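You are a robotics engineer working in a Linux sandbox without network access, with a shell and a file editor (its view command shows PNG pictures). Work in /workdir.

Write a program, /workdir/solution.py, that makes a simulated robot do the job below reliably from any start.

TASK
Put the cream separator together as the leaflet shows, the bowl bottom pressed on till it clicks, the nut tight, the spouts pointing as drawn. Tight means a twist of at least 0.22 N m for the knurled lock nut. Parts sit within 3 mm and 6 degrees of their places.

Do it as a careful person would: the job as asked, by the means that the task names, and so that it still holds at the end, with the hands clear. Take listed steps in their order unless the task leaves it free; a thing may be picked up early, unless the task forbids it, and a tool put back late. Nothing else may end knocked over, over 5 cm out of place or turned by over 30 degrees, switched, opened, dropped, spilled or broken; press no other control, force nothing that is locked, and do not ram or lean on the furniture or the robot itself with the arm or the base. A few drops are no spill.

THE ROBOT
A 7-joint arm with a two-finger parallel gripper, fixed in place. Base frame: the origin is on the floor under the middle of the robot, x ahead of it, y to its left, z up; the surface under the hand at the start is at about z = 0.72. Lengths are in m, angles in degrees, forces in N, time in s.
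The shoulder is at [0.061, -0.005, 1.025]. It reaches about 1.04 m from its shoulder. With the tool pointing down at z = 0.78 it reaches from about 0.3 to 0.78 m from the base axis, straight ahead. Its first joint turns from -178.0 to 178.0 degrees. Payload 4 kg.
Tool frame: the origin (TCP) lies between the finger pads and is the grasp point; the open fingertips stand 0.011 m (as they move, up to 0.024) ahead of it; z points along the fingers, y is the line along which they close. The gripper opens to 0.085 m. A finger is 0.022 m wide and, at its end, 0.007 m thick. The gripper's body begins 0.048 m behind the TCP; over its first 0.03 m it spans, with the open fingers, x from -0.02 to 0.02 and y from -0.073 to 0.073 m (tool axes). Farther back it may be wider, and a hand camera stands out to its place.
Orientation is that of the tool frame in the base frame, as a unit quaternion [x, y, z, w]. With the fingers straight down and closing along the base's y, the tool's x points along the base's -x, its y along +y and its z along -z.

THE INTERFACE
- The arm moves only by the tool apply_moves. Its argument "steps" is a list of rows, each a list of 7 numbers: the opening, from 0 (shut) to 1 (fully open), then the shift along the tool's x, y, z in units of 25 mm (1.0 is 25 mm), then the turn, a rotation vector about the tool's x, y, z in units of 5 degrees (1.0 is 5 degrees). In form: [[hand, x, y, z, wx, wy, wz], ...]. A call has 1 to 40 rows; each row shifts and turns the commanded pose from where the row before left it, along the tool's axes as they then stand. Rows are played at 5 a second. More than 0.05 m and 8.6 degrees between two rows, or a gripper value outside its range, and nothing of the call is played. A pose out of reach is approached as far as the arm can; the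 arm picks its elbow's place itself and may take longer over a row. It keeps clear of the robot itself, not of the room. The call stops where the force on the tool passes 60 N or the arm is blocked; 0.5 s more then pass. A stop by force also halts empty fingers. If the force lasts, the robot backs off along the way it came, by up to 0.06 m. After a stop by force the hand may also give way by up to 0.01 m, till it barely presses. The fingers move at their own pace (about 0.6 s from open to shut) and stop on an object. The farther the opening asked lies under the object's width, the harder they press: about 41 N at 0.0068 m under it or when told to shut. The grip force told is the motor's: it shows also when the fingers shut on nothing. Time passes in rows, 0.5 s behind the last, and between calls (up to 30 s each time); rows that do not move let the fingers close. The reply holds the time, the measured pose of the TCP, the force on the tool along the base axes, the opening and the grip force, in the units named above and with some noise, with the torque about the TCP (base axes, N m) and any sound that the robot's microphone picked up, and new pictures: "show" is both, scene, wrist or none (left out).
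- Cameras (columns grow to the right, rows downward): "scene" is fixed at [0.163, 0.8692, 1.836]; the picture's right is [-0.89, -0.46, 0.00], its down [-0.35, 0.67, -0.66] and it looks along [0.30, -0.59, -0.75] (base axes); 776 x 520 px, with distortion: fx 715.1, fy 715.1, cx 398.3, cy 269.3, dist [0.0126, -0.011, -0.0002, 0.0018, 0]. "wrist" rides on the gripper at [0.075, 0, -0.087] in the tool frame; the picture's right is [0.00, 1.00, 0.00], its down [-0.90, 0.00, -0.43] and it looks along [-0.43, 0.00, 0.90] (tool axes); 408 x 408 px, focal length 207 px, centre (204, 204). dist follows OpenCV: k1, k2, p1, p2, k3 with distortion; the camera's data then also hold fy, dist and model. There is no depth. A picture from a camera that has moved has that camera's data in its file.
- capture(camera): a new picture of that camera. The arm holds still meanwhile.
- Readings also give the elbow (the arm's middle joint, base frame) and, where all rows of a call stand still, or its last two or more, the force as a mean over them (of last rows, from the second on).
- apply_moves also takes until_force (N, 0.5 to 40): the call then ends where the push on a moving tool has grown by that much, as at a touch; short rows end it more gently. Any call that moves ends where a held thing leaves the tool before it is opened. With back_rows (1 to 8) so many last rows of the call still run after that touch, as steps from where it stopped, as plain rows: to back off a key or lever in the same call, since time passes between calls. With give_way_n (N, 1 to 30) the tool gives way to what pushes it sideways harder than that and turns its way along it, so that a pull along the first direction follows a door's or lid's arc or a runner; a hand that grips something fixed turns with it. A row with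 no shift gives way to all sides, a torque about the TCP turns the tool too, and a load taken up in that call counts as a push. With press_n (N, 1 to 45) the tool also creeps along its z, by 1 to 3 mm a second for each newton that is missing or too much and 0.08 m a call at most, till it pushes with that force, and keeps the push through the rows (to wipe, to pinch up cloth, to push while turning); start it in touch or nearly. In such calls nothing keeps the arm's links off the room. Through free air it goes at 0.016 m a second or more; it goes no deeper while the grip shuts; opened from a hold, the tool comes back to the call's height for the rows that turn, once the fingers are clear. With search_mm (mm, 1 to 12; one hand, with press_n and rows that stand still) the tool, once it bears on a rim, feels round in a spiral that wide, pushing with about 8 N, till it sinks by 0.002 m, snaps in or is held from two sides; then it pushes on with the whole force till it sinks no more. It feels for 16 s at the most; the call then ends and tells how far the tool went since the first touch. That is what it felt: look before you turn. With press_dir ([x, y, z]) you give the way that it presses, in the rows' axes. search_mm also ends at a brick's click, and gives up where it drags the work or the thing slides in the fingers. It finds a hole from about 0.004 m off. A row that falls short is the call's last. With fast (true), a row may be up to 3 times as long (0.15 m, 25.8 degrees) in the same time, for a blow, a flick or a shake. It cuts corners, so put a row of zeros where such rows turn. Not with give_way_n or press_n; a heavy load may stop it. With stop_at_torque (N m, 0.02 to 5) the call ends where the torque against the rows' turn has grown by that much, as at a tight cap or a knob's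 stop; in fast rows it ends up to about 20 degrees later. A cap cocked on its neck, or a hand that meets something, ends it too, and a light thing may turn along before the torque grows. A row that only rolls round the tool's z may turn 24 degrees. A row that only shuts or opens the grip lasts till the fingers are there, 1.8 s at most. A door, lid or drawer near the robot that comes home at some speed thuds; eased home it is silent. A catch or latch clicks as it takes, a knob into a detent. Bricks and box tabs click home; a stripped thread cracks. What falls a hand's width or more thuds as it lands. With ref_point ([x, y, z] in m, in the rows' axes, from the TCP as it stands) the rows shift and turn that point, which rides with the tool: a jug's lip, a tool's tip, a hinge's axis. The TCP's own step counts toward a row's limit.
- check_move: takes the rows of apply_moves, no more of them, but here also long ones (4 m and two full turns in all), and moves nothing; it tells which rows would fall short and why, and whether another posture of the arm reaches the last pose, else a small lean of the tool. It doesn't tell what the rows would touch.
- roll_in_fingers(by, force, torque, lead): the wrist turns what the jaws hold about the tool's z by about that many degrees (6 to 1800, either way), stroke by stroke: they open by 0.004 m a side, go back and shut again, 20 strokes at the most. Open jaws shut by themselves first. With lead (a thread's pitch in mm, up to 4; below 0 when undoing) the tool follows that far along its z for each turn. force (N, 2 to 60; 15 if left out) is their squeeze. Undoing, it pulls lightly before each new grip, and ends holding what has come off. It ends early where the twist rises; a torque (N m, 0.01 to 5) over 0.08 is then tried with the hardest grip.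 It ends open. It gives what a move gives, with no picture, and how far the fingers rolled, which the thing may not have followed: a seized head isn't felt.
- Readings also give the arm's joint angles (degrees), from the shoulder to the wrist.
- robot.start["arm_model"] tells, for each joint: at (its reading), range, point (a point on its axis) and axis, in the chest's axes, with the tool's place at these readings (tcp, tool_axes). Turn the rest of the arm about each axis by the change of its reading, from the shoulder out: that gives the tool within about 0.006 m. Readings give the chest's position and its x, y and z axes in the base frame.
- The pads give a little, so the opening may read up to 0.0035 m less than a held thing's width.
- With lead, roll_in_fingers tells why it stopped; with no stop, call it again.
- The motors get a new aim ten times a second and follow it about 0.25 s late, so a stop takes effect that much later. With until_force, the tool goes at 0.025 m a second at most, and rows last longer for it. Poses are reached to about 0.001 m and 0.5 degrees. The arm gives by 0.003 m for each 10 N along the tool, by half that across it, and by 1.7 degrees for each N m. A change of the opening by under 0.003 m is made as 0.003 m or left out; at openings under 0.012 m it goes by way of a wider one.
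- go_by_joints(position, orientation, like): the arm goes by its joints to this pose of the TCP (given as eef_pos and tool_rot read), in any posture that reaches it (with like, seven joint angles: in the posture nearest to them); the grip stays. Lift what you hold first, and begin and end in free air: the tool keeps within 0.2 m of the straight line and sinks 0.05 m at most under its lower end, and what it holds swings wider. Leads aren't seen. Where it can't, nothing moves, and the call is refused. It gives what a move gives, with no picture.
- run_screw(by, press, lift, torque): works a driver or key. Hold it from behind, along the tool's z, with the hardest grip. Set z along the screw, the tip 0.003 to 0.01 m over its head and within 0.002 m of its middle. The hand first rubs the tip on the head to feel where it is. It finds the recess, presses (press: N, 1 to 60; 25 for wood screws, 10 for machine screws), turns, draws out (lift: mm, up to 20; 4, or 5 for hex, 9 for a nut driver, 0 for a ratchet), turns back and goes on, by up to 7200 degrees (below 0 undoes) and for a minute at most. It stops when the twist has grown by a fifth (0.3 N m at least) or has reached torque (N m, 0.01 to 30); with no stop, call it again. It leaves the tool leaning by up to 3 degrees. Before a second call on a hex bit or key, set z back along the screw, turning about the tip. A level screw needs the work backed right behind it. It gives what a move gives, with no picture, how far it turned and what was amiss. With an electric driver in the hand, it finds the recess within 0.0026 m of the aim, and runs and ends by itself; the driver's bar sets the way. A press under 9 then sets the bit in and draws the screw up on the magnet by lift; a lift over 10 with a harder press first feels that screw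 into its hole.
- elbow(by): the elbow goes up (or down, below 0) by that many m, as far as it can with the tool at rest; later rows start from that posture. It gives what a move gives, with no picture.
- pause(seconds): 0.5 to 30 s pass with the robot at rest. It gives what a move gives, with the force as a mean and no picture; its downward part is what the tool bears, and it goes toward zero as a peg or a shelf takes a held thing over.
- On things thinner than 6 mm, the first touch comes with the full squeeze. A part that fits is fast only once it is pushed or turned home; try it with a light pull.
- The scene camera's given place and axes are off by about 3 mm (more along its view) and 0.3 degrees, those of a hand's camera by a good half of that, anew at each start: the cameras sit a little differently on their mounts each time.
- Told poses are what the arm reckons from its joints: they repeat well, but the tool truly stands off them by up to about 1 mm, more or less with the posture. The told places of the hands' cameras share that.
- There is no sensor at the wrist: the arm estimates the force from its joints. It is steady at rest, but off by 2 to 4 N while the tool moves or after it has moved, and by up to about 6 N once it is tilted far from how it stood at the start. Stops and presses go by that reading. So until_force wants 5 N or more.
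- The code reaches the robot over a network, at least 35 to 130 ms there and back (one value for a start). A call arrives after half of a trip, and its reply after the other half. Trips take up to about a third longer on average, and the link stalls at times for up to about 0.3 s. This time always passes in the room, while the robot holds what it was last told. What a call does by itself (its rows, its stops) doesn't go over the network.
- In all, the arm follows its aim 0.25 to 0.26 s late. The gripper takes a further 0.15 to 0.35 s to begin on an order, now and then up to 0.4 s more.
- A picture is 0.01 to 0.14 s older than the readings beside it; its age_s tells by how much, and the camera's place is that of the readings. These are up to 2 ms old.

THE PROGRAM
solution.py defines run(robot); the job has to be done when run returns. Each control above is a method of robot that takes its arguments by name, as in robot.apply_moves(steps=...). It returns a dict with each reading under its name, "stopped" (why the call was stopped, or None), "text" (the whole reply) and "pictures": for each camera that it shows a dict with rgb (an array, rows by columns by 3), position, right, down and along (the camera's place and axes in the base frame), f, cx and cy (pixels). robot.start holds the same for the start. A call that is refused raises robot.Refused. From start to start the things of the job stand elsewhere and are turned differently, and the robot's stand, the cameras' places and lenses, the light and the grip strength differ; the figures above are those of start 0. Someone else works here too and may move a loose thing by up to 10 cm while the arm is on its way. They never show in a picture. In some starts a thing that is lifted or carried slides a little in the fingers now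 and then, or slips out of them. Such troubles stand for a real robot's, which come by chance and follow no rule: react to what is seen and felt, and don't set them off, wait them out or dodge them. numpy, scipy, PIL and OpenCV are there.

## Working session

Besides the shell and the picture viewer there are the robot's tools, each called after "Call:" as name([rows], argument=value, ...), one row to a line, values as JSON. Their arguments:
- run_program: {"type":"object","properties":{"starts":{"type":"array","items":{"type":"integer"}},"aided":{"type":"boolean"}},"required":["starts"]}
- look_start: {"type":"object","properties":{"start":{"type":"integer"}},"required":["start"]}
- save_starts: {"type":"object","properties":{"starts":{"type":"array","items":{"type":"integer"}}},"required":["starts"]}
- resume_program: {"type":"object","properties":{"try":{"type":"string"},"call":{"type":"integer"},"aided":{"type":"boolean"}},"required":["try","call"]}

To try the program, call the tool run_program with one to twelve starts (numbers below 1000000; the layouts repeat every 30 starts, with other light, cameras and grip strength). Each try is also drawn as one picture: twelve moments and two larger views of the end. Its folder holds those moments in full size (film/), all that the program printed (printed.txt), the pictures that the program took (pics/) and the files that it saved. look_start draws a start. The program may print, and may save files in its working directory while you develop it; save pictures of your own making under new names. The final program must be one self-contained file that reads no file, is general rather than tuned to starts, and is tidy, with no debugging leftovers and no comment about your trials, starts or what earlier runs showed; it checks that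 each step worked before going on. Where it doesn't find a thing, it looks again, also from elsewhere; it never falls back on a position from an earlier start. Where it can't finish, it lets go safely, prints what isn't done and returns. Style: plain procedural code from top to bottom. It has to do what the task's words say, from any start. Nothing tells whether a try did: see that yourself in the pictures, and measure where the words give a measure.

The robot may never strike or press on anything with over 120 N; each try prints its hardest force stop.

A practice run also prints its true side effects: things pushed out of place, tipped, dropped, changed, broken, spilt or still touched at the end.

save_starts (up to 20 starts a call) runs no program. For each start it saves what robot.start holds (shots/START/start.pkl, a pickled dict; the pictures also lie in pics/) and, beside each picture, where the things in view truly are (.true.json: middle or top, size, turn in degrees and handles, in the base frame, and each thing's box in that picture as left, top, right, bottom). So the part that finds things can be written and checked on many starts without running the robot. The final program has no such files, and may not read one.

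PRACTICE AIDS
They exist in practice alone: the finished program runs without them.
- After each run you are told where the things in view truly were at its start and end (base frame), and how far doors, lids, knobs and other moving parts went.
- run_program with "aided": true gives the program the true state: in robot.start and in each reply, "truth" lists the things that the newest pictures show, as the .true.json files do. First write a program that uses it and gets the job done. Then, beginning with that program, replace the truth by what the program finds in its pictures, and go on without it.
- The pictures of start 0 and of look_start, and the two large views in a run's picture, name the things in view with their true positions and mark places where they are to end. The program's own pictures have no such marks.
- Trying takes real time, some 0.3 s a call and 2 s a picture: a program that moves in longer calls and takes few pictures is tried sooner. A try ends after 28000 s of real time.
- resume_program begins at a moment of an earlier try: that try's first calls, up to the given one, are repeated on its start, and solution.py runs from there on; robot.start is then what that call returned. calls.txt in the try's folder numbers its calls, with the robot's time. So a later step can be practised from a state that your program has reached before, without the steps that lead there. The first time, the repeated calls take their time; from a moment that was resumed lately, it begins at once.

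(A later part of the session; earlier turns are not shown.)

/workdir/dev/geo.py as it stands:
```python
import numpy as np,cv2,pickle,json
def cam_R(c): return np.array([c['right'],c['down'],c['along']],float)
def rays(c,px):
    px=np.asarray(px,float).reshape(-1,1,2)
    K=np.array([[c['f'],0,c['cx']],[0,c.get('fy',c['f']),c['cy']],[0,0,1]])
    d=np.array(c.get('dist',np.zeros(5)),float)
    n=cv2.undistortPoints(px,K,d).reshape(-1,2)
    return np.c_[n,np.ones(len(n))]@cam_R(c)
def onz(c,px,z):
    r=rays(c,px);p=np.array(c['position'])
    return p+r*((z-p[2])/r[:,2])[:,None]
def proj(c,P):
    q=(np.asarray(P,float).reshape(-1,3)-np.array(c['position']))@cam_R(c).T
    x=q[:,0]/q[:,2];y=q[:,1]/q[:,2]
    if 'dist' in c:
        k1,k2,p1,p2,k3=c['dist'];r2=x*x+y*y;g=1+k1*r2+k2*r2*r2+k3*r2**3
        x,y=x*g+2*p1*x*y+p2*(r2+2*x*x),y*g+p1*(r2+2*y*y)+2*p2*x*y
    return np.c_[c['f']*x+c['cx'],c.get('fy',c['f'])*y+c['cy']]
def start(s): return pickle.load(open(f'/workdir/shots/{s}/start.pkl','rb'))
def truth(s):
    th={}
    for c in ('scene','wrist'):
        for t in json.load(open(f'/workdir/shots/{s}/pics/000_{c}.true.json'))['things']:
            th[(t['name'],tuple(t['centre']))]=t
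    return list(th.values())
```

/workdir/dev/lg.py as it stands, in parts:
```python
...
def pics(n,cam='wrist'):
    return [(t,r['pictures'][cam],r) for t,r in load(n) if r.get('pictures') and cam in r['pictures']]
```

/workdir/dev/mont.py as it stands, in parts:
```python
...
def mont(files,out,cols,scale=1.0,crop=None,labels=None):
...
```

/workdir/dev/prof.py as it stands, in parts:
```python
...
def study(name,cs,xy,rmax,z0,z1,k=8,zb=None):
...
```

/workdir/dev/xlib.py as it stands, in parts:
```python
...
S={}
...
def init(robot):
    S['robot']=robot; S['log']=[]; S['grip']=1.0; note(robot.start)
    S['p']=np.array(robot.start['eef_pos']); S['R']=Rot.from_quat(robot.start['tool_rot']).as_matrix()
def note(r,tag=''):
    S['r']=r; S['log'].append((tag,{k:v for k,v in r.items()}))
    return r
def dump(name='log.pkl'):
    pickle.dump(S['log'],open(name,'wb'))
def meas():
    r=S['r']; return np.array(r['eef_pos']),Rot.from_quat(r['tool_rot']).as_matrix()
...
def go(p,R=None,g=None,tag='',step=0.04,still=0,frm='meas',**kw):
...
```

View /workdir/dev/m1.png

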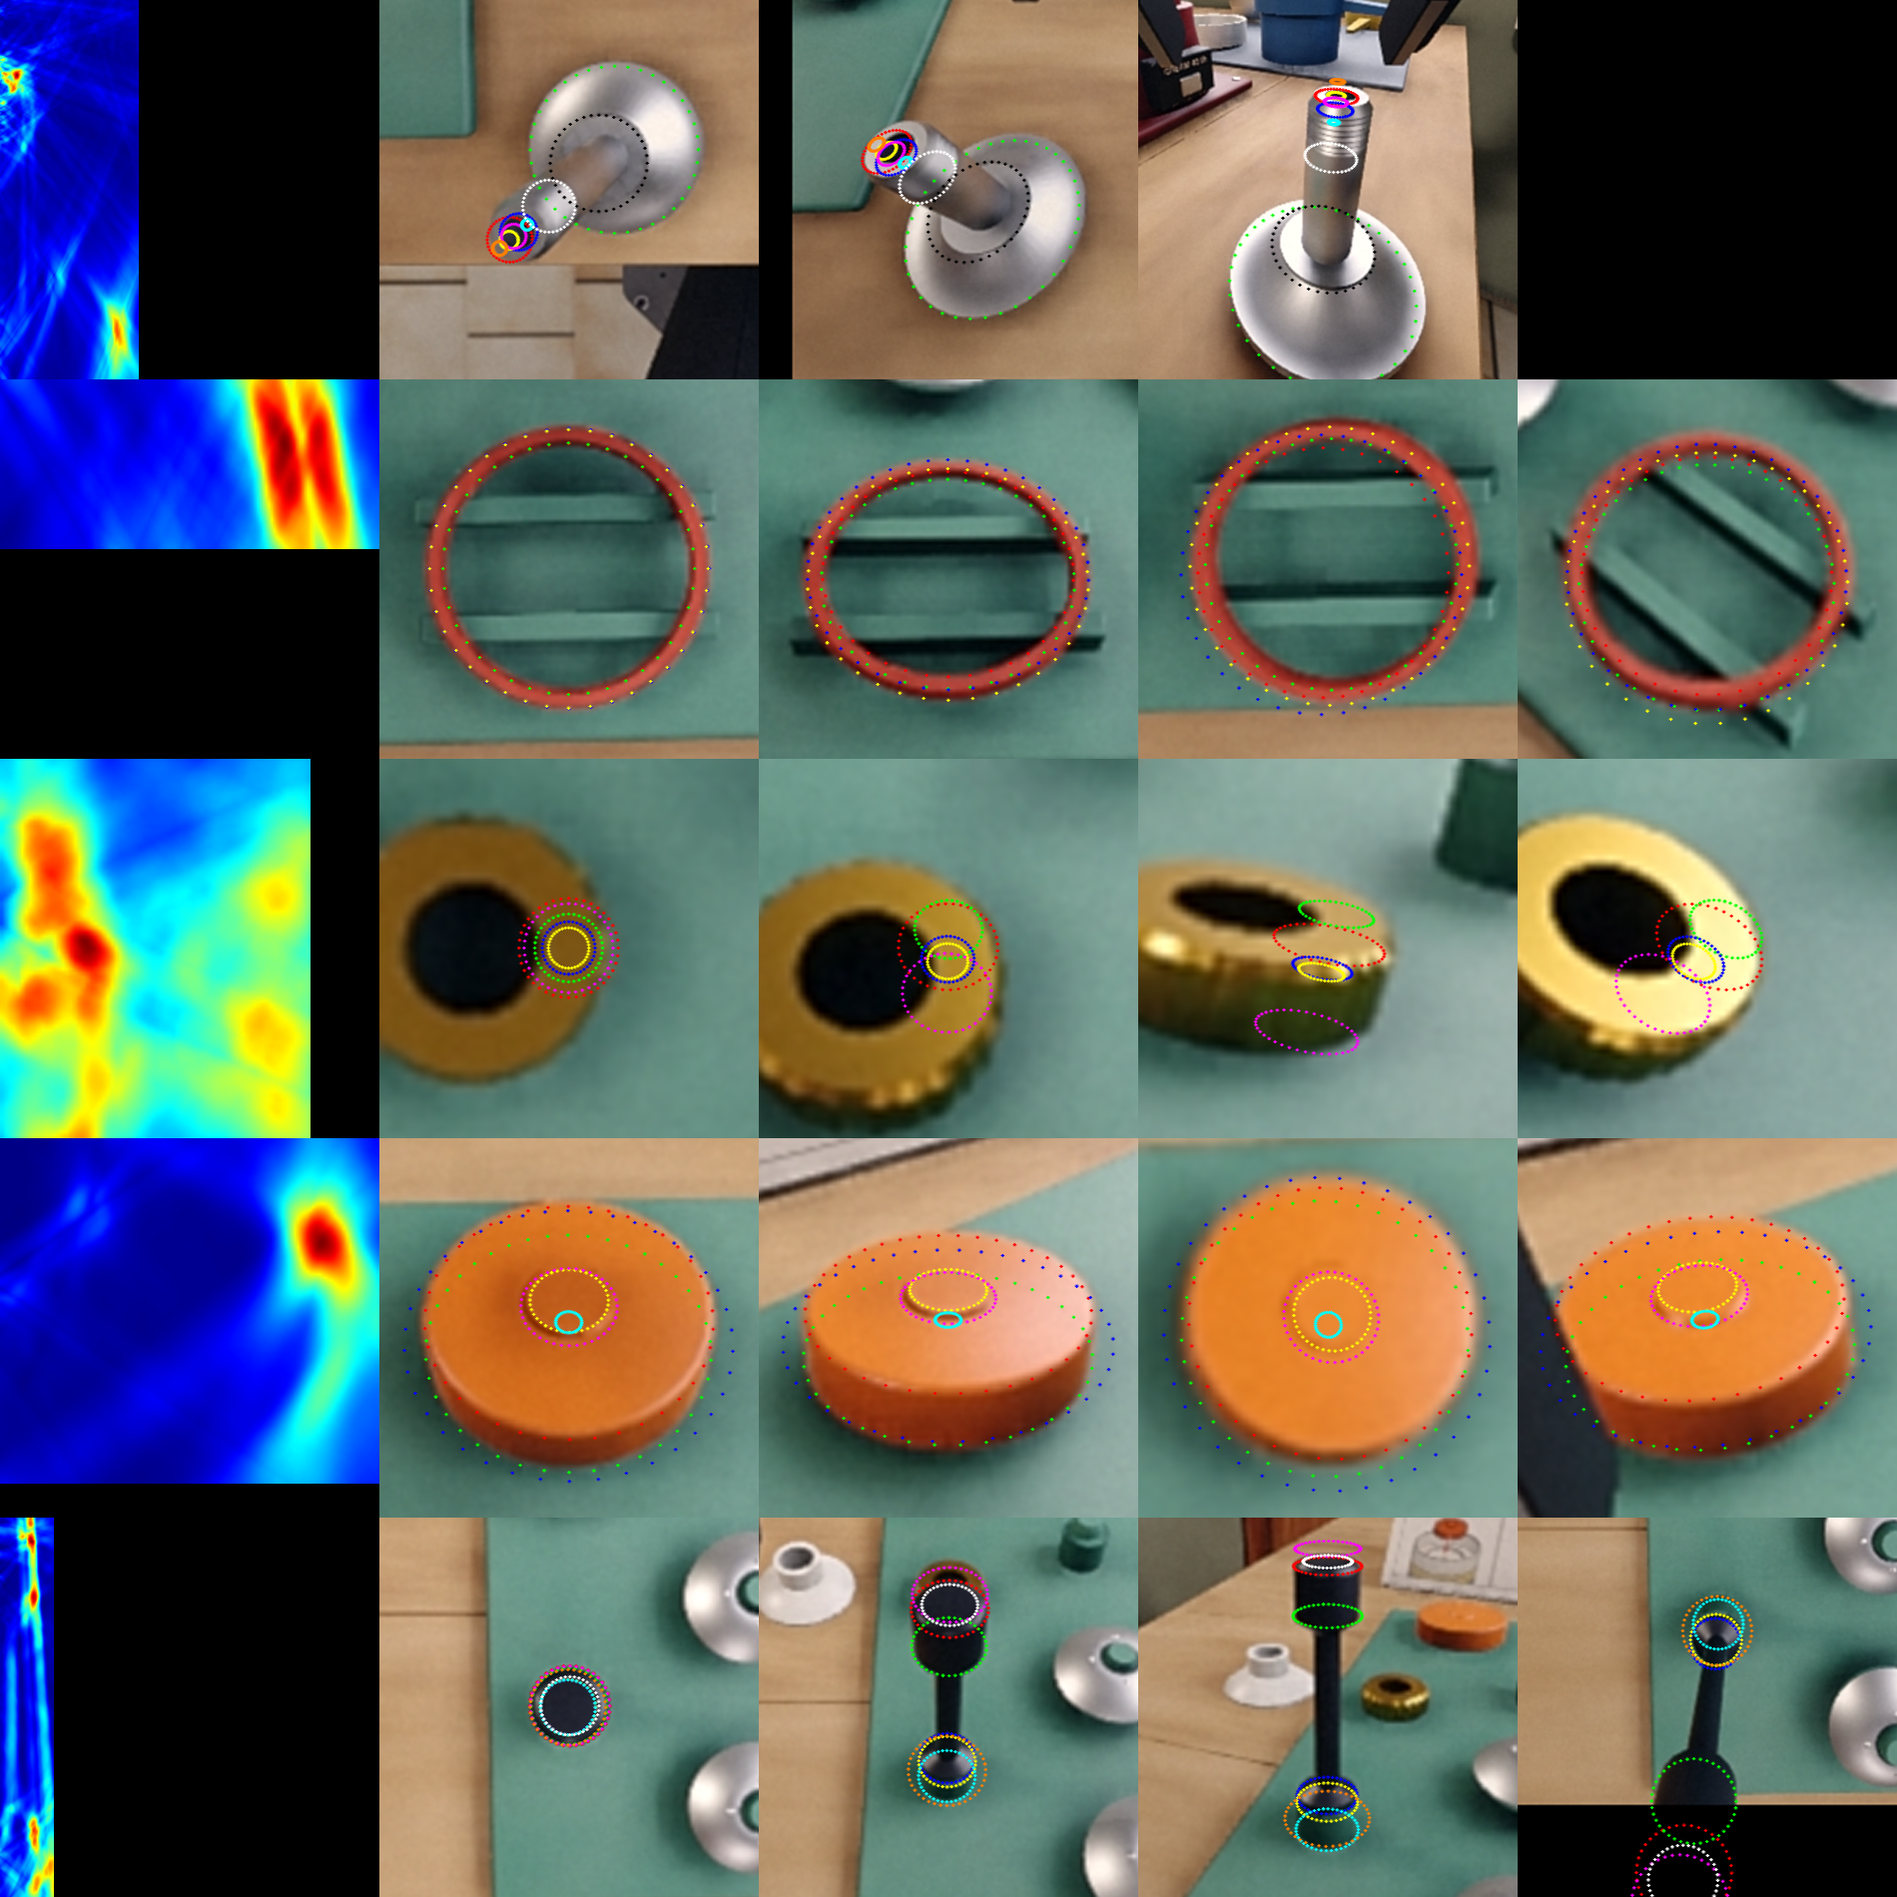

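View /workdir/dev/m2.png

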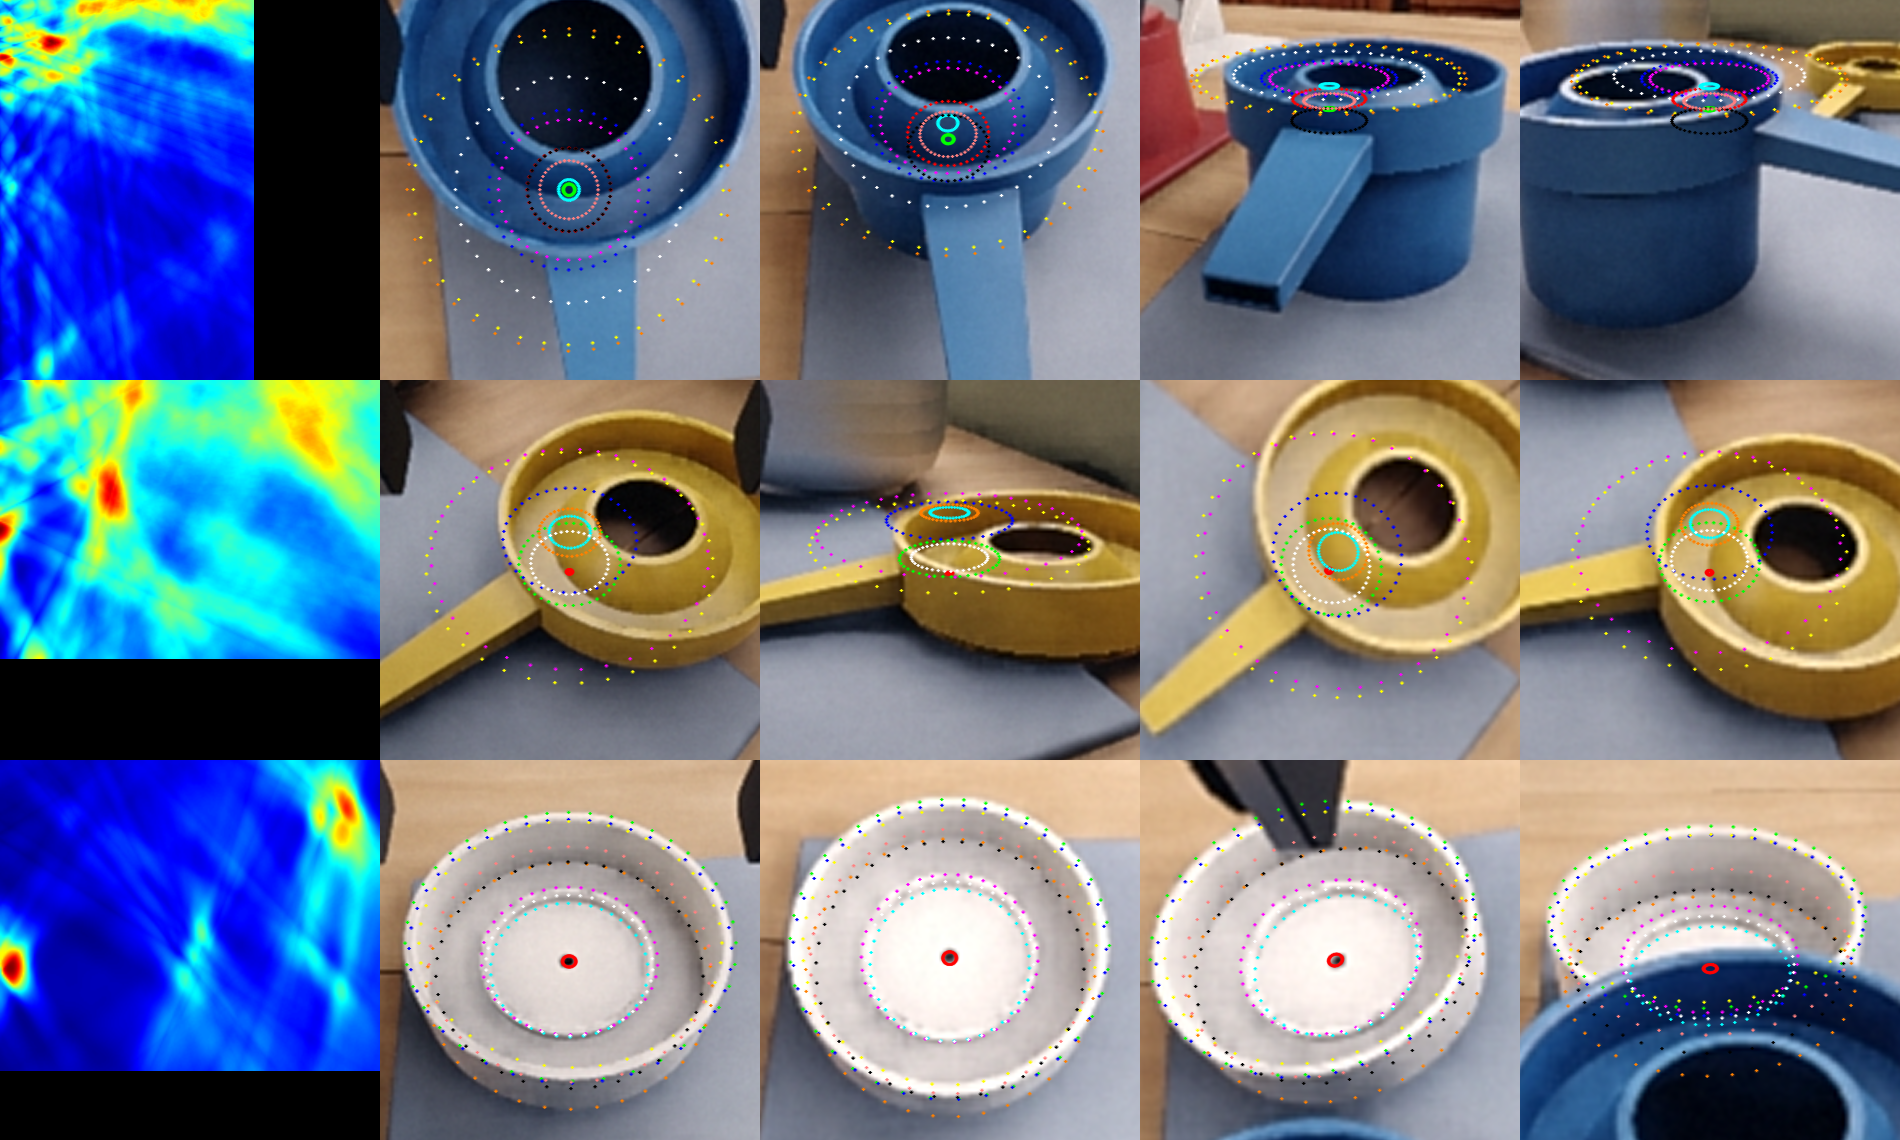

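```bash
cd /workdir/dev; cat > p1.py <<'E'
from prof import *
P={t:c for t,c,r in pics(5)}
g=lambda *a:[P[x] for x in a]
o=[]
o+=study('nut',g('nut_90_0','nut_60_-30','top_25_-10','top_55_0','pin_25_20'),(0.5617,0.3195),0.02,0.722,0.745,5,zb=0.727)
ax=lambda c,y:np.array(c)-0.0335*np.array([np.cos(np.radians(y-90)),np.sin(np.radians(y-90))])
o+=study('skim',g('skim_90_0','skim_55_0','skim_20_20','skim_20_-60'),ax((0.491,-0.277),-85),0.06,0.722,0.81,10,zb=0.727)
o+=study('cream',g('cream_55_-40','cream_22_-20','cream_90_-40','cream_22_0'),ax((0.5,-0.508),175),0.06,0.722,0.765,8,zb=0.727)
mont(o,'m2.png',5)
E
python3 p1.py
```

```text
nut [0.5619 0.3195] (7.50,12.75:0.82) (16.00,10.75:0.62) (16.25,2.25:0.52) (8.50,-2.75:0.40) (8.50,3.00:0.38)
skim [ 0.5246 -0.2751] (22.75,73.50:0.86) (50.50,76.75:0.76) (26.50,74.75:0.73) (21.75,83.00:0.56) (25.25,82.75:0.48) (32.00,69.25:0.46) (35.00,68.50:0.44) (25.75,66.25:0.42) (23.75,67.75:0.42) (45.25,79.25:0.41)
cream [ 0.4968 -0.5415] (18.50,24.50:0.86) (52.50,28.00:0.69) (23.00,24.50:0.67) (54.00,9.00:0.53) (35.00,12.50:0.50) (50.75,12.25:0.48) (34.00,9.25:0.47) (25.50,35.00:0.43)
```

View /workdir/dev/m2.png

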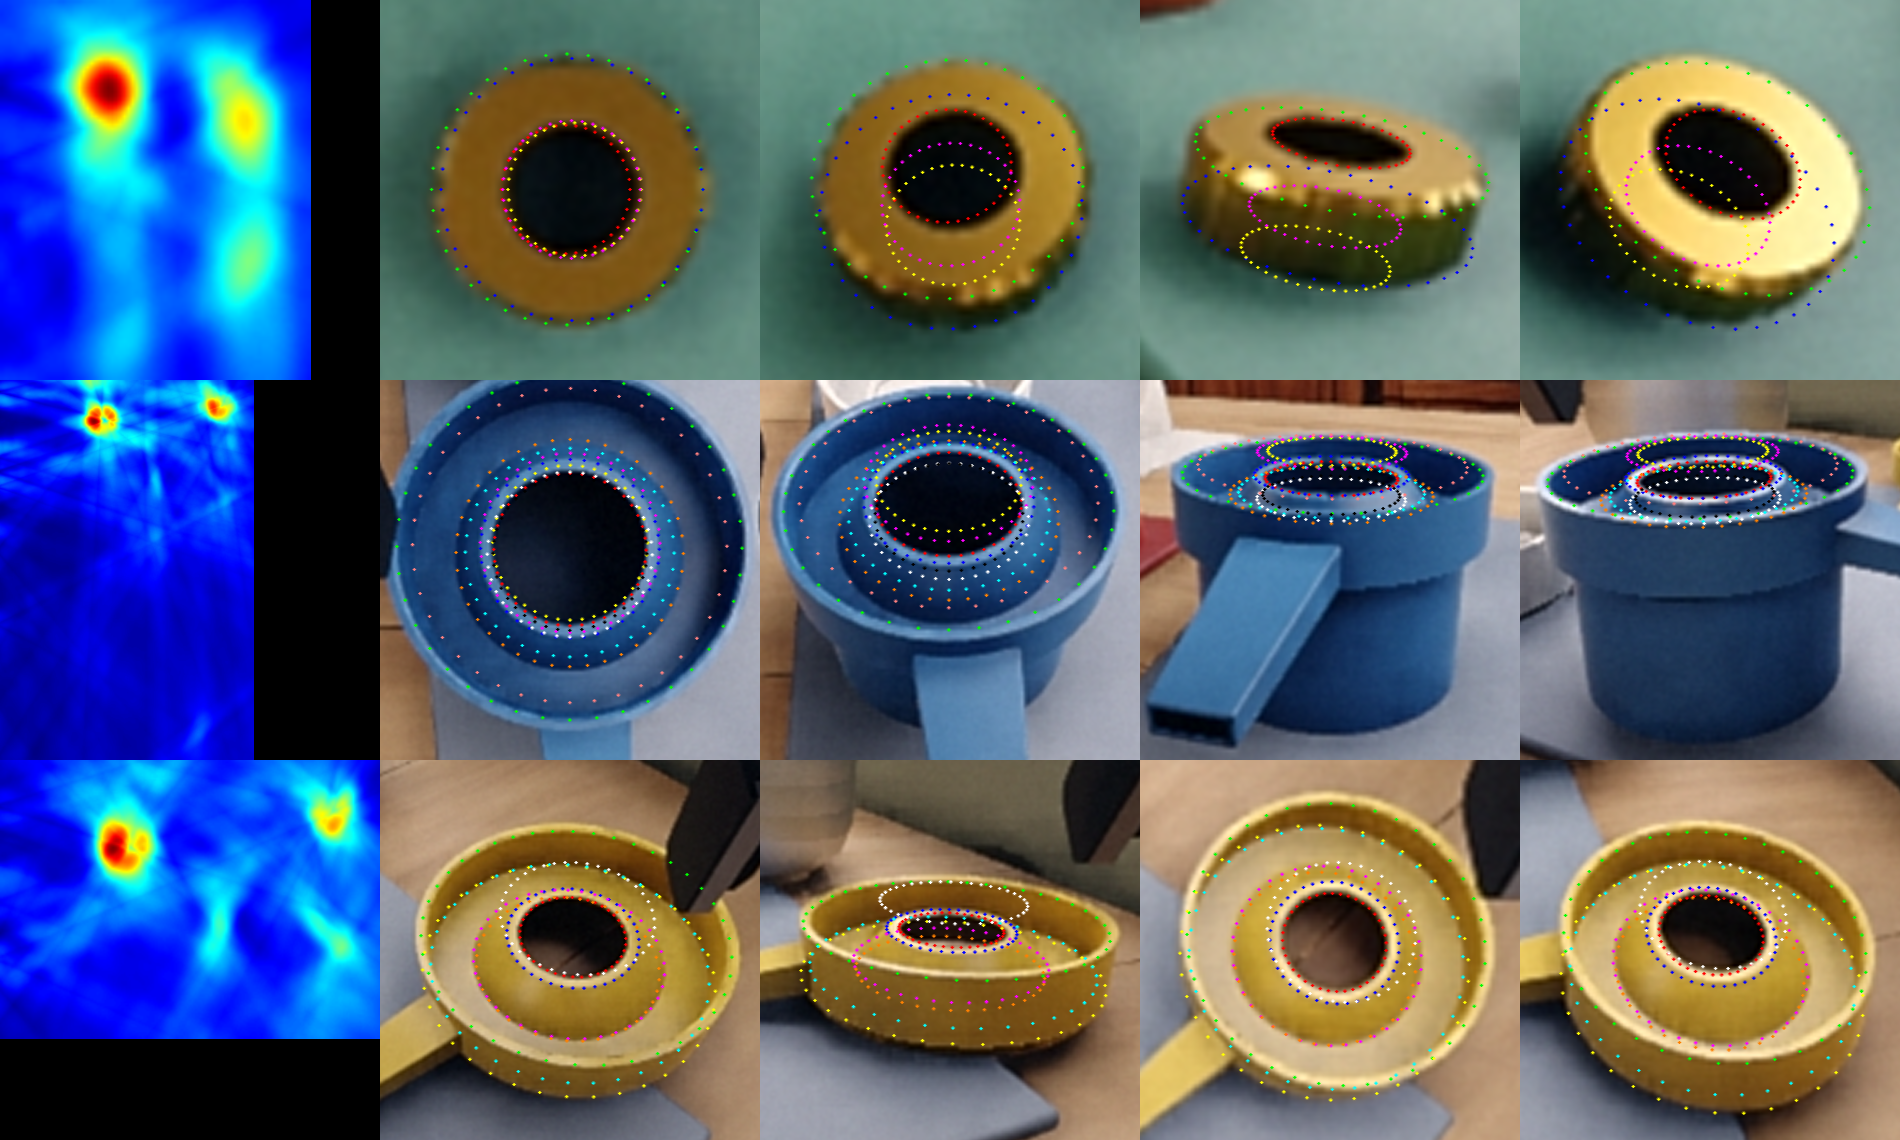

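```bash
cd /workdir/dev; cat > kin.py <<'E'
def rotm(v):
    return cv2.Rodrigues(np.asarray(v,float))[0]
def fk(q):
    m=S['arm']; R=np.eye(3); t=np.zeros(3); ax=[]; pts=[]
    for i in range(7):
        a=np.array(m['axis'][i]); a=a/np.linalg.norm(a); p=np.array(m['point'][i])
        ax.append(R@a); pts.append(R@p+t)
        Ri=rotm(a*np.radians(q[i]-m['at'][i]))
        t=t+R@(p-Ri@p); R=R@Ri
    c=S['chest']
    return R@np.array(m['tcp'])+t+c, R@np.array(m['tool_axes']).T, np.array(ax), np.array(pts)+c
def ik(p,R,q=None):
    if q is None: q=np.array([np.degrees(np.arctan2(p[1],p[0]-0.06)),40,0,70,0,60,0.])
    q=np.array(q,float)
    for it in range(80):
        pp,RR,ax,pts=fk(q)
        e=np.r_[p-pp,0.3*Rot.from_matrix(R@RR.T).as_rotvec()]
        if np.linalg.norm(e)<1e-4: return q
        J=np.r_[np.cross(ax,pp-pts).T,0.3*ax.T]; J[:,2]=0
        d=np.degrees(J.T@np.linalg.solve(J@J.T+1e-4*np.eye(6),e))
        q=q+d*min(1,25/np.abs(d).max())
    return None
def jgo(p,R,tag=''):
    q=ik(np.array(p,float),R)
    r=note(S['robot'].go_by_joints(position=[float(x) for x in p],orientation=[float(x) for x in Rot.from_matrix(R).as_quat()],like=[float(x) for x in q]),tag)
    S['p']=np.array(p,float);S['R']=R
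    pm,Rm=meas()
    print(tag,'J t',r['t'],'err',np.round((pm-p)*1000,1),'aerr',np.round(np.degrees(Rot.from_matrix(Rm@R.T).as_rotvec()),2),'q',r['joint angles'],np.round(q,1),'fk',np.round((fk(r['joint angles'])[0]-pm)*1000,1))
    return r
def init2(robot):
    init(robot); S['arm']=robot.start['arm_model']; S['chest']=np.array(robot.start['chest position'])
def out(p,yaw=0,tilt=0):
    az=np.degrees(np.arctan2(p[1],p[0]-0.06))
    return Rot.from_euler('z',az,degrees=True).as_matrix()@Rot.from_euler('y',-tilt,degrees=True).as_matrix()@Rot.from_euler('z',yaw+180,degrees=True).as_matrix()@np.diag([-1.,1,-1])
E
cat > ex3.py <<'E'
def run(robot):
    init2(robot)
    p=np.array([0.55,0.0,1.0]);R=out(p)
    r=jgo(p,R,'j');print(r['text'])
    for i in range(3): go(p,R,frm='cmd',tag='zero')
    for i in range(4): go(S['p']+[0.0003,0,0],R,frm='cmd',tag='small')
    for i in range(4): go(S['p']+[0,0.0003,0],R,frm='cmd',tag='smally')
    for k in range(3):
        for p in ([0.5,0.4,0.95],[0.55,0,1.0],[0.5,-0.4,0.95],[0.55,0,1.0]):
            go(p,out(p,30*k,15),frm='cmd',tag='cmd',still=k)
    go(p,S['R'],frm='cmd',tag='zero',still=3)
    for i in range(3): go(p,S['R'],frm='meas',tag='meas')
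    for i in range(2): r=note(robot.pause(seconds=1));print(r['eef_pos'],r['ft_force'])
    p=np.array([0.8,-0.25,0.86]);R=out(p,0,25)
    go(p+[0,0,0.12],R,tag='far');go(p,R,tag='far')
    for g in (1,0.8,0.6,0.4,0.2,0.05,0):
        go(p,R,g,frm='cmd',tag=f'g{g}',still=4,show='wrist')
    print(robot.check_move(steps=[[1,0,0,10,0,0,0]]))
    dump()
E
cat xlib.py kin.py ex3.py > ../solution.py
```

```text
(no output)
```

Call:
run_program(starts=[0])

```text
start 0: the program ran to its end; ended at 83 s after 40 calls; force stops 0; side effects: none; picture: runs/006_start0/film.png
truly, at the start (base frame, m): separator base middle [0.58, -0.085, 0.77], turned -90.0 degrees; rubber ring middle [0.429, 0.169, 0.737], turned -89.0 degrees; cone disc middle [0.427, 0.25, 0.743], turned -89.0 degrees; cone disc middle [0.511, 0.09, 0.743], turned -89.0 degrees; cone disc middle [0.51, 0.171, 0.743], turned -89.0 degrees; cone disc middle [0.508, 0.252, 0.743], turned -89.0 degrees; cone disc middle [0.593, 0.091, 0.743], turned -89.0 degrees; cone disc middle [0.592, 0.172, 0.743], turned -89.0 degrees; top disc middle [0.574, 0.395, 0.731], turned 178.0 degrees; bowl hood middle [0.674, 0.093, 0.75], turned -89.0 degrees; skim milk spout middle [0.491, -0.276, 0.765], turned -85.0 degrees; cream spout middle [0.5, -0.507, 0.741], turned 175.0 degrees; float chamber middle [0.664, -0.261, 0.744], turned -85.0 degrees; float middle [0.667, 0.304, 0.735], turned 106.0 degrees; milk tank middle [0.713, -0.496, 0.766], turned -173.0 degrees; tap pin middle [0.466, 0.322, 0.776], turned -89.0 degrees
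truly, at the end (base frame, m): separator base middle [0.58, -0.085, 0.77], turned -90.0 degrees; rubber ring middle [0.429, 0.169, 0.737], turned -89.0 degrees; cone disc middle [0.427, 0.25, 0.743], turned -89.0 degrees; cone disc middle [0.511, 0.09, 0.743], turned -89.0 degrees; cone disc middle [0.51, 0.171, 0.743], turned -89.0 degrees; cone disc middle [0.508, 0.252, 0.743], turned -89.0 degrees; cone disc middle [0.593, 0.091, 0.743], turned -89.0 degrees; cone disc middle [0.592, 0.172, 0.743], turned -89.0 degrees; top disc middle [0.574, 0.395, 0.731], turned 178.0 degrees; bowl hood middle [0.674, 0.093, 0.75], turned -89.0 degrees; skim milk spout middle [0.491, -0.276, 0.765], turned -85.0 degrees; cream spout middle [0.5, -0.507, 0.741], turned 175.0 degrees; float chamber middle [0.664, -0.261, 0.744], turned -85.0 degrees; float middle [0.667, 0.304, 0.735], turned 106.0 degrees; milk tank middle [0.713, -0.496, 0.766], turned -173.0 degrees; tap pin middle [0.466, 0.322, 0.776], turned -89.0 degrees
96.8, 6.8, 51.1, 54.0]
zero t 57.8 err [-0.2 -0.3  1.2] aerr [-0.09 -0.2  -0.21] F [-0.4, 0.4, 0.8] w 0.0851 0.1 stop None q [-11.5, 17.7, -15.0, 96.8, 6.7, 51.1, 54.0]
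meas t 58.6 err [-0.3 -0.5  0.1] aerr [-0.   -0.24  0.32] F [-0.7, 0.5, 0.5] w 0.0851 0.0 stop None q [-11.7, 17.7, -15.2, 96.9, 6.6, 50.9, 54.7]
meas t 59.4 err [0.5 0.9 0. ] aerr [ 0.18  0.49 -0.23] F [-1.2, 0.9, 0.3] w 0.0851 0.1 stop None q [-11.4, 18.2, -15.1, 96.1, 6.6, 51.9, 54.0]
meas t 60.1 err [-0.7 -0.3 -0.1] aerr [-0.16 -0.2   0.3 ] F [-1.1, 0.6, 0.6] w 0.0851 0.1 stop None q [-11.7, 17.7, -15.2, 97.0, 6.6, 50.9, 54.7]
[0.5495, -0.0003, 0.9997] [-0.9, 0.6, 0.6]
[0.5495, -0.0003, 0.9997] [-0.9, 0.6, 0.5]
far t 66.9 err [-0.4  0.1 -0.2] aerr [-0.08  0.21  0.02] F [-1.3, 1.1, -0.1] w 0.0851 0.0 stop None q [-16.6, 53.0, 6.8, 40.0, -6.3, 62.3, 2.6]
far t 68.8 err [ 0.5 -1.   1.1] aerr [ 0.22 -0.21 -0.02] F [0.3, 1.8, 1.5] w 0.0851 0.1 stop None q [-16.8, 57.6, 5.6, 52.7, -7.0, 44.9, 3.9]
g1 t 71.2 err [ 0.3 -1.  -0.7] aerr [ 0.24 -0.1  -0.03] F [0.2, 2.1, 1.6] w 0.0851 0.2 stop None q [-16.8, 57.7, 5.6, 52.8, -7.0, 44.7, 3.9]
g0.8 t 73.2 err [ 0.3 -0.9 -0.8] aerr [ 0.24 -0.1  -0.03] F [0.2, 2.1, 1.5] w 0.068 0.0 stop None q [-16.8, 57.7, 5.6, 52.8, -7.0, 44.7, 3.9]
g0.6 t 75.2 err [ 0.2 -1.  -0.8] aerr [ 0.24 -0.1  -0.03] F [0.2, 2.1, 1.6] w 0.0511 0.1 stop None q [-16.8, 57.7, 5.6, 52.8, -7.0, 44.7, 3.9]
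g0.4 t 77.2 err [ 0.2 -0.9 -0.8] aerr [ 0.24 -0.1  -0.03] F [0.1, 2.1, 1.5] w 0.034 0.0 stop None q [-16.8, 57.7, 5.6, 52.8, -7.0, 44.7, 3.9]
g0.2 t 79.2 err [ 0.3 -0.9 -0.8] aerr [ 0.24 -0.1  -0.03] F [0.1, 2.1, 1.6] w 0.0173 0.0 stop None q [-16.8, 57.7, 5.6, 52.8, -7.0, 44.7, 3.9]
g0.05 t 81.2 err [ 0.2 -1.  -0.8] aerr [ 0.24 -0.1  -0.03] F [0.1, 2.0, 1.6] w 0.0044 0.0 stop None q [-16.8, 57.7, 5.6, 52.8, -7.0, 44.7, 3.9]
g0 t 82.9 err [ 0.3 -0.9 -0.8] aerr [ 0.24 -0.1  -0.03] F [0.1, 2.1, 1.6] w 0.0 33.3 stop None q [-16.8, 57.7, 5.6, 52.8, -7.0, 44.7, 3.9]
{'stopped': None, 'text': 'would fall short: row 1 (row 1: joint 4 at its end (1 is at the shoulder); short by 0.051 m and 0.0 degrees; no clear posture reaches the last pose from here; it does with the tool turned by [-10.0, -28.0, 0.0] degrees about the base axes)', 'would fall short': 'row 1 (row 1: joint 4 at its end (1 is at the shoulder); short by 0.051 m and 0.0 degrees; no clear posture reaches the last pose from here; it does with the tool turned by [-10.0, -28.0, 0.0] degrees about the base axes)', 'pictures': {}}
```

```bash
cd /workdir; cat runs/006_start0/printed.txt | cut -c1-200
```

```text
j J t 7.8 err [-0.4 -0.3 -0.3] aerr [-0.11  0.11 -0.11] q [0.0, 26.8, 0.2, 80.1, 0.0, 73.2, 0.1] [-0.2 26.7  0.  80.2  0.  73.1  0.2] fk [ 0.4  0.1 -0.1]
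t: 7.8
eef_pos: [0.5496, -0.0003, 0.9997]
tool_rot: [1.0, -0.001, -0.001, 0.001]
ft_force: [0.0, 1.7, 1.9]
ft_torque: [-0.35, -0.15, -0.02]
width: 0.0851
gripper_force: 0.0
joint angles: [0.0, 26.8, 0.2, 80.1, 0.0, 73.2, 0.1]
elbow: [0.2501, -0.005, 1.4]
chest position: [0.0, -0.0001, 1.0249]
chest axes: [[1.0, 0.0, 0.0], [0.0, 1.0, 0.0], [0.0, 0.0, 1.0]]
zero t 8.6 err [-0.3 -0.2 -0.3] aerr [-0.11  0.11 -0.11] F [0.0, 1.7, 2.1] w 0.0851 0.1 stop None q [0.0, 26.8, 0.2, 80.1, 0.0, 73.3, 0.1]
zero t 9.4 err [-0.3 -0.2 -0.3] aerr [-0.11  0.11 -0.11] F [0.0, 1.7, 2.0] w 0.0851 0.0 stop None q [0.0, 26.8, 0.2, 80.1, 0.0, 73.3, 0.1]
zero t 10.2 err [-0.3 -0.2 -0.3] aerr [-0.11  0.11 -0.11] F [0.0, 1.7, 2.0] w 0.0851 0.1 stop None q [0.0, 26.8, 0.2, 80.1, 0.0, 73.3, 0.1]
small t 11.0 err [-0.6 -0.2 -0.3] aerr [-0.11  0.11 -0.11] F [0.0, 1.7, 2.1] w 0.0851 0.0 stop None q [0.0, 26.8, 0.2, 80.1, 0.0, 73.3, 0.1]
small t 11.8 err [ 0.1  0.4 -0.5] aerr [-0.11  0.11 -0.11] F [0.3, 1.3, 2.2] w 0.0851 0.1 stop None q [0.1, 26.9, 0.2, 79.9, 0.0, 73.3, 0.0]
small t 12.6 err [-0.2  0.3 -0.5] aerr [-0.11  0.11 -0.11] F [0.3, 1.3, 2.3] w 0.0851 0.0 stop None q [0.1, 26.9, 0.2, 79.9, 0.0, 73.3, 0.0]
small t 13.4 err [-0.5  0.3 -0.5] aerr [-0.11  0.11 -0.11] F [0.4, 1.3, 2.2] w 0.0851 0.1 stop None q [0.1, 26.9, 0.2, 79.9, 0.0, 73.3, 0.0]
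smally t 14.2 err [-0.5  0.  -0.5] aerr [-0.11  0.11 -0.11] F [0.2, 1.3, 2.3] w 0.0851 0.1 stop None q [0.1, 26.9, 0.2, 79.9, 0.0, 73.3, 0.0]
smally t 15.0 err [ 0.4  0.1 -0.3] aerr [-0.11  0.11 -0.11] F [0.1, 1.3, 2.1] w 0.0851 0.1 stop None q [0.1, 27.0, 0.2, 79.7, 0.0, 73.4, 0.0]
smally t 15.8 err [ 0.1 -0.4 -0.1] aerr [-0.11  0.11 -0.11] F [0.1, 1.4, 2.1] w 0.0851 0.0 stop None q [0.1, 27.0, 0.2, 79.8, 0.0, 73.4, 0.0]
smally t 16.6 err [-0.5  0.2 -0.2] aerr [-0.11  0.11 -0.11] F [0.2, 0.7, 1.7] w 0.0851 0.1 stop None q [0.2, 26.9, 0.2, 79.9, 0.0, 73.4, -0.1]
cmd t 20.1 err [ 0.4 -0.9  0.9] aerr [-0.   -0.03  0.04] F [-0.6, 0.5, 1.7] w 0.0851 0.0 stop None q [34.4, 33.5, -12.7, 81.3, 9.7, 51.0, -7.0]
cmd t 23.7 err [0.5 1.1 0.3] aerr [ 0.1  -0.06  0.13] F [-0.4, 2.1, 0.2] w 0.0851 0.0 stop None q [0.3, 16.9, 0.6, 97.1, -0.5, 50.8, 0.6]
cmd t 26.5 err [ 0.8  1.1 -0.8] aerr [ 0.2  -0.11  0.1 ] F [-0.3, 1.1, 1.5] w 0.0851 0.1 stop None q [-33.4, 33.1, 14.9, 81.9, -11.5, 51.4, 8.8]
cmd t 30.0 err [ 0.  -0.6  0. ] aerr [-0.01 -0.17  0.11] F [-0.9, 1.5, 1.5] w 0.0851 0.2 stop None q [0.1, 16.9, 0.5, 97.2, -0.4, 50.8, 0.7]
cmd t 33.0 err [-0.5 -0.5 -0.3] aerr [-0.13  0.01 -0.09] F [-0.2, 0.4, 1.2] w 0.0851 0.0 stop None q [30.9, 34.4, -19.1, 81.0, 14.9, 51.9, 18.9]
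cmd t 36.7 err [0.2 0.3 0.8] aerr [0.11 0.17 0.41] F [0.2, 1.2, 1.6] w 0.0851 0.1 stop None q [-5.8, 17.3, -7.3, 96.7, 2.9, 51.2, 27.9]
cmd t 39.7 err [ 0.2 -0.3  0.5] aerr [-0.15 -0.16  0.12] F [0.4, 1.9, 0.7] w 0.0851 0.0 stop None q [-37.6, 32.7, 8.1, 81.9, -6.2, 50.7, 34.9]
cmd t 42.9 err [0.  0.6 0.4] aerr [-0.16  0.09 -0.1 ] F [0.7, 0.6, 0.8] w 0.0851 0.0 stop None q [-5.4, 17.3, -7.1, 96.7, 3.2, 51.2, 27.1]
cmd t 46.8 err [-0.1 -0.3  0.1] aerr [-0.06  0.1  -0.24] F [-0.1, 1.4, 0.3] w 0.0851 0.1 stop None q [27.1, 35.6, -25.7, 80.6, 19.8, 52.9, 45.3]
cmd t 50.0 err [-0.3 -0.8  0.5] aerr [ 0.09 -0.08 -0.08] F [0.4, 1.2, 0.2] w 0.0851 0.0 stop None q [-11.8, 17.8, -15.2, 96.7, 6.6, 51.2, 54.4]
cmd t 53.2 err [ 0.3 -0.8  0.7] aerr [0.04 0.02 0.27] F [-0.4, 1.7, -0.5] w 0.0851 0.0 stop None q [-42.2, 32.9, 0.7, 81.2, -0.9, 50.9, 61.1]
cmd t 56.4 err [-0.2 -0.1  1.1] aerr [-0.09 -0.2  -0.21] F [-0.4, 0.5, 0.9] w 0.0851 0.0 stop None q [-11.5, 17.7, -15.1, 96.8, 6.8, 51.1, 54.0]
zero t 57.8 err [-0.2 -0.3  1.2] aerr [-0.09 -0.2  -0.21] F [-0.4, 0.4, 0.8] w 0.0851 0.1 stop None q [-11.5, 17.7, -15.0, 96.8, 6.7, 51.1, 54.0]
meas t 58.6 err [-0.3 -0.5  0.1] aerr [-0.   -0.24  0.32] F [-0.7, 0.5, 0.5] w 0.0851 0.0 stop None q [-11.7, 17.7, -15.2, 96.9, 6.6, 50.9, 54.7]
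meas t 59.4 err [0.5 0.9 0. ] aerr [ 0.18  0.49 -0.23] F [-1.2, 0.9, 0.3] w 0.0851 0.1 stop None q [-11.4, 18.2, -15.1, 96.1, 6.6, 51.9, 54.0]
meas t 60.1 err [-0.7 -0.3 -0.1] aerr [-0.16 -0.2   0.3 ] F [-1.1, 0.6, 0.6] w 0.0851 0.1 stop None q [-11.7, 17.7, -15.2, 97.0, 6.6, 50.9, 54.7]
[0.5495, -0.0003, 0.9997] [-0.9, 0.6, 0.6]
[0.5495, -0.0003, 0.9997] [-0.9, 0.6, 0.5]
far t 66.9 err [-0.4  0.1 -0.2] aerr [-0.08  0.21  0.02] F [-1.3, 1.1, -0.1] w 0.0851 0.0 stop None q [-16.6, 53.0, 6.8, 40.0, -6.3, 62.3, 2.6]
far t 68.8 err [ 0.5 -1.   1.1] aerr [ 0.22 -0.21 -0.02] F [0.3, 1.8, 1.5] w 0.0851 0.1 stop None q [-16.8, 57.6, 5.6, 52.7, -7.0, 44.9, 3.9]
g1 t 71.2 err [ 0.3 -1.  -0.7] aerr [ 0.24 -0.1  -0.03] F [0.2, 2.1, 1.6] w 0.0851 0.2 stop None q [-16.8, 57.7, 5.6, 52.8, -7.0, 44.7, 3.9]
g0.8 t 73.2 err [ 0.3 -0.9 -0.8] aerr [ 0.24 -0.1  -0.03] F [0.2, 2.1, 1.5] w 0.068 0.0 stop None q [-16.8, 57.7, 5.6, 52.8, -7.0, 44.7, 3.9]
g0.6 t 75.2 err [ 0.2 -1.  -0.8] aerr [ 0.24 -0.1  -0.03] F [0.2, 2.1, 1.6] w 0.0511 0.1 stop None q [-16.8, 57.7, 5.6, 52.8, -7.0, 44.7, 3.9]
g0.4 t 77.2 err [ 0.2 -0.9 -0.8] aerr [ 0.24 -0.1  -0.03] F [0.1, 2.1, 1.5] w 0.034 0.0 stop None q [-16.8, 57.7, 5.6, 52.8, -7.0, 44.7, 3.9]
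g0.2 t 79.2 err [ 0.3 -0.9 -0.8] aerr [ 0.24 -0.1  -0.03] F [0.1, 2.1, 1.6] w 0.0173 0.0 stop None q [-16.8, 57.7, 5.6, 52.8, -7.0, 44.7, 3.9]
g0.05 t 81.2 err [ 0.2 -1.  -0.8] aerr [ 0.24 -0.1  -0.03] F [0.1, 2.0, 1.6] w 0.0044 0.0 stop None q [-16.8, 57.7, 5.6, 52.8, -7.0, 44.7, 3.9]
g0 t 82.9 err [ 0.3 -0.9 -0.8] aerr [ 0.24 -0.1  -0.03] F [0.1, 2.1, 1.6] w 0.0 33.3 stop None q [-16.8, 57.7, 5.6, 52.8, -7.0, 44.7, 3.9]
{'stopped': None, 'text': 'would fall short: row 1 (row 1: joint 4 at its end (1 is at the shoulder); short by 0.051 m and 0.0 degrees; no clear posture reaches the last pose from here; it does with t
```

```bash
cd /workdir/dev; cat > ex4.py <<'E'
def pol(az,r,z): return np.array([0.06+r*np.cos(np.radians(az)),r*np.sin(np.radians(az)),z])
def run(robot):
    init2(robot)
    p=pol(45,0.36,1.02)
    jgo(p,out(p,0,20),'j')
    base=None
    for az,r,t in ((75,0.38,20),(45,0.36,20),(15,0.36,20),(-15,0.36,20),(-45,0.36,20),(-30,0.6,25),(0,0.6,25),(30,0.6,25),(60,0.6,25)):
        p=pol(az,r,1.02)
        r=go(p,out(p,0,t),frm='cmd',tag=f'sv{az}_{r}',show='both' if az==75 else 'wrist',still=1)
        for t in r['truth']:
            if t['name']=='separator base': base=np.array(t['centre'])
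    p=np.array([base[0],base[1],0.95]);go(p,out(p,0,0),frm='cmd',tag='c')
    for yaw,z in ((-135,0.85),(-45,0.90),(45,0.85),(135,0.90)):
        p=np.array([base[0],base[1],z])
        go(p,out(p,yaw,0),frm='cmd',tag=f'cal{yaw}',show='wrist',still=1)
    p=np.array([base[0],base[1],0.95]);go(p,out(p,0,0),frm='cmd',tag='c')
    for t,c,r in [(t,0,r) for t,r in S['log']][1:]:
        for x in r.get('truth',[]):
            if x['name']=='milk tank': tank=x
    if tank['tilt']==0 and np.hypot(*tank['centre'][:2])<0.76:
        c=np.array(tank['centre'])
        for yaw,tl,z in ((0,25,0.88),(-60,15,0.86),(60,15,0.86),(0,0,0.84)):
            p=np.array([c[0],c[1],z]); p[:2]*=0.96
            go(p,out(p,yaw,tl),frm='cmd',tag=f'tank{yaw}_{tl}',show='wrist',still=1)
    dump()
E
cat xlib.py kin.py ex4.py | sed 's/^    print(tag/    if 0: print(tag/' > ../solution.py
```

```text
(no output)
```

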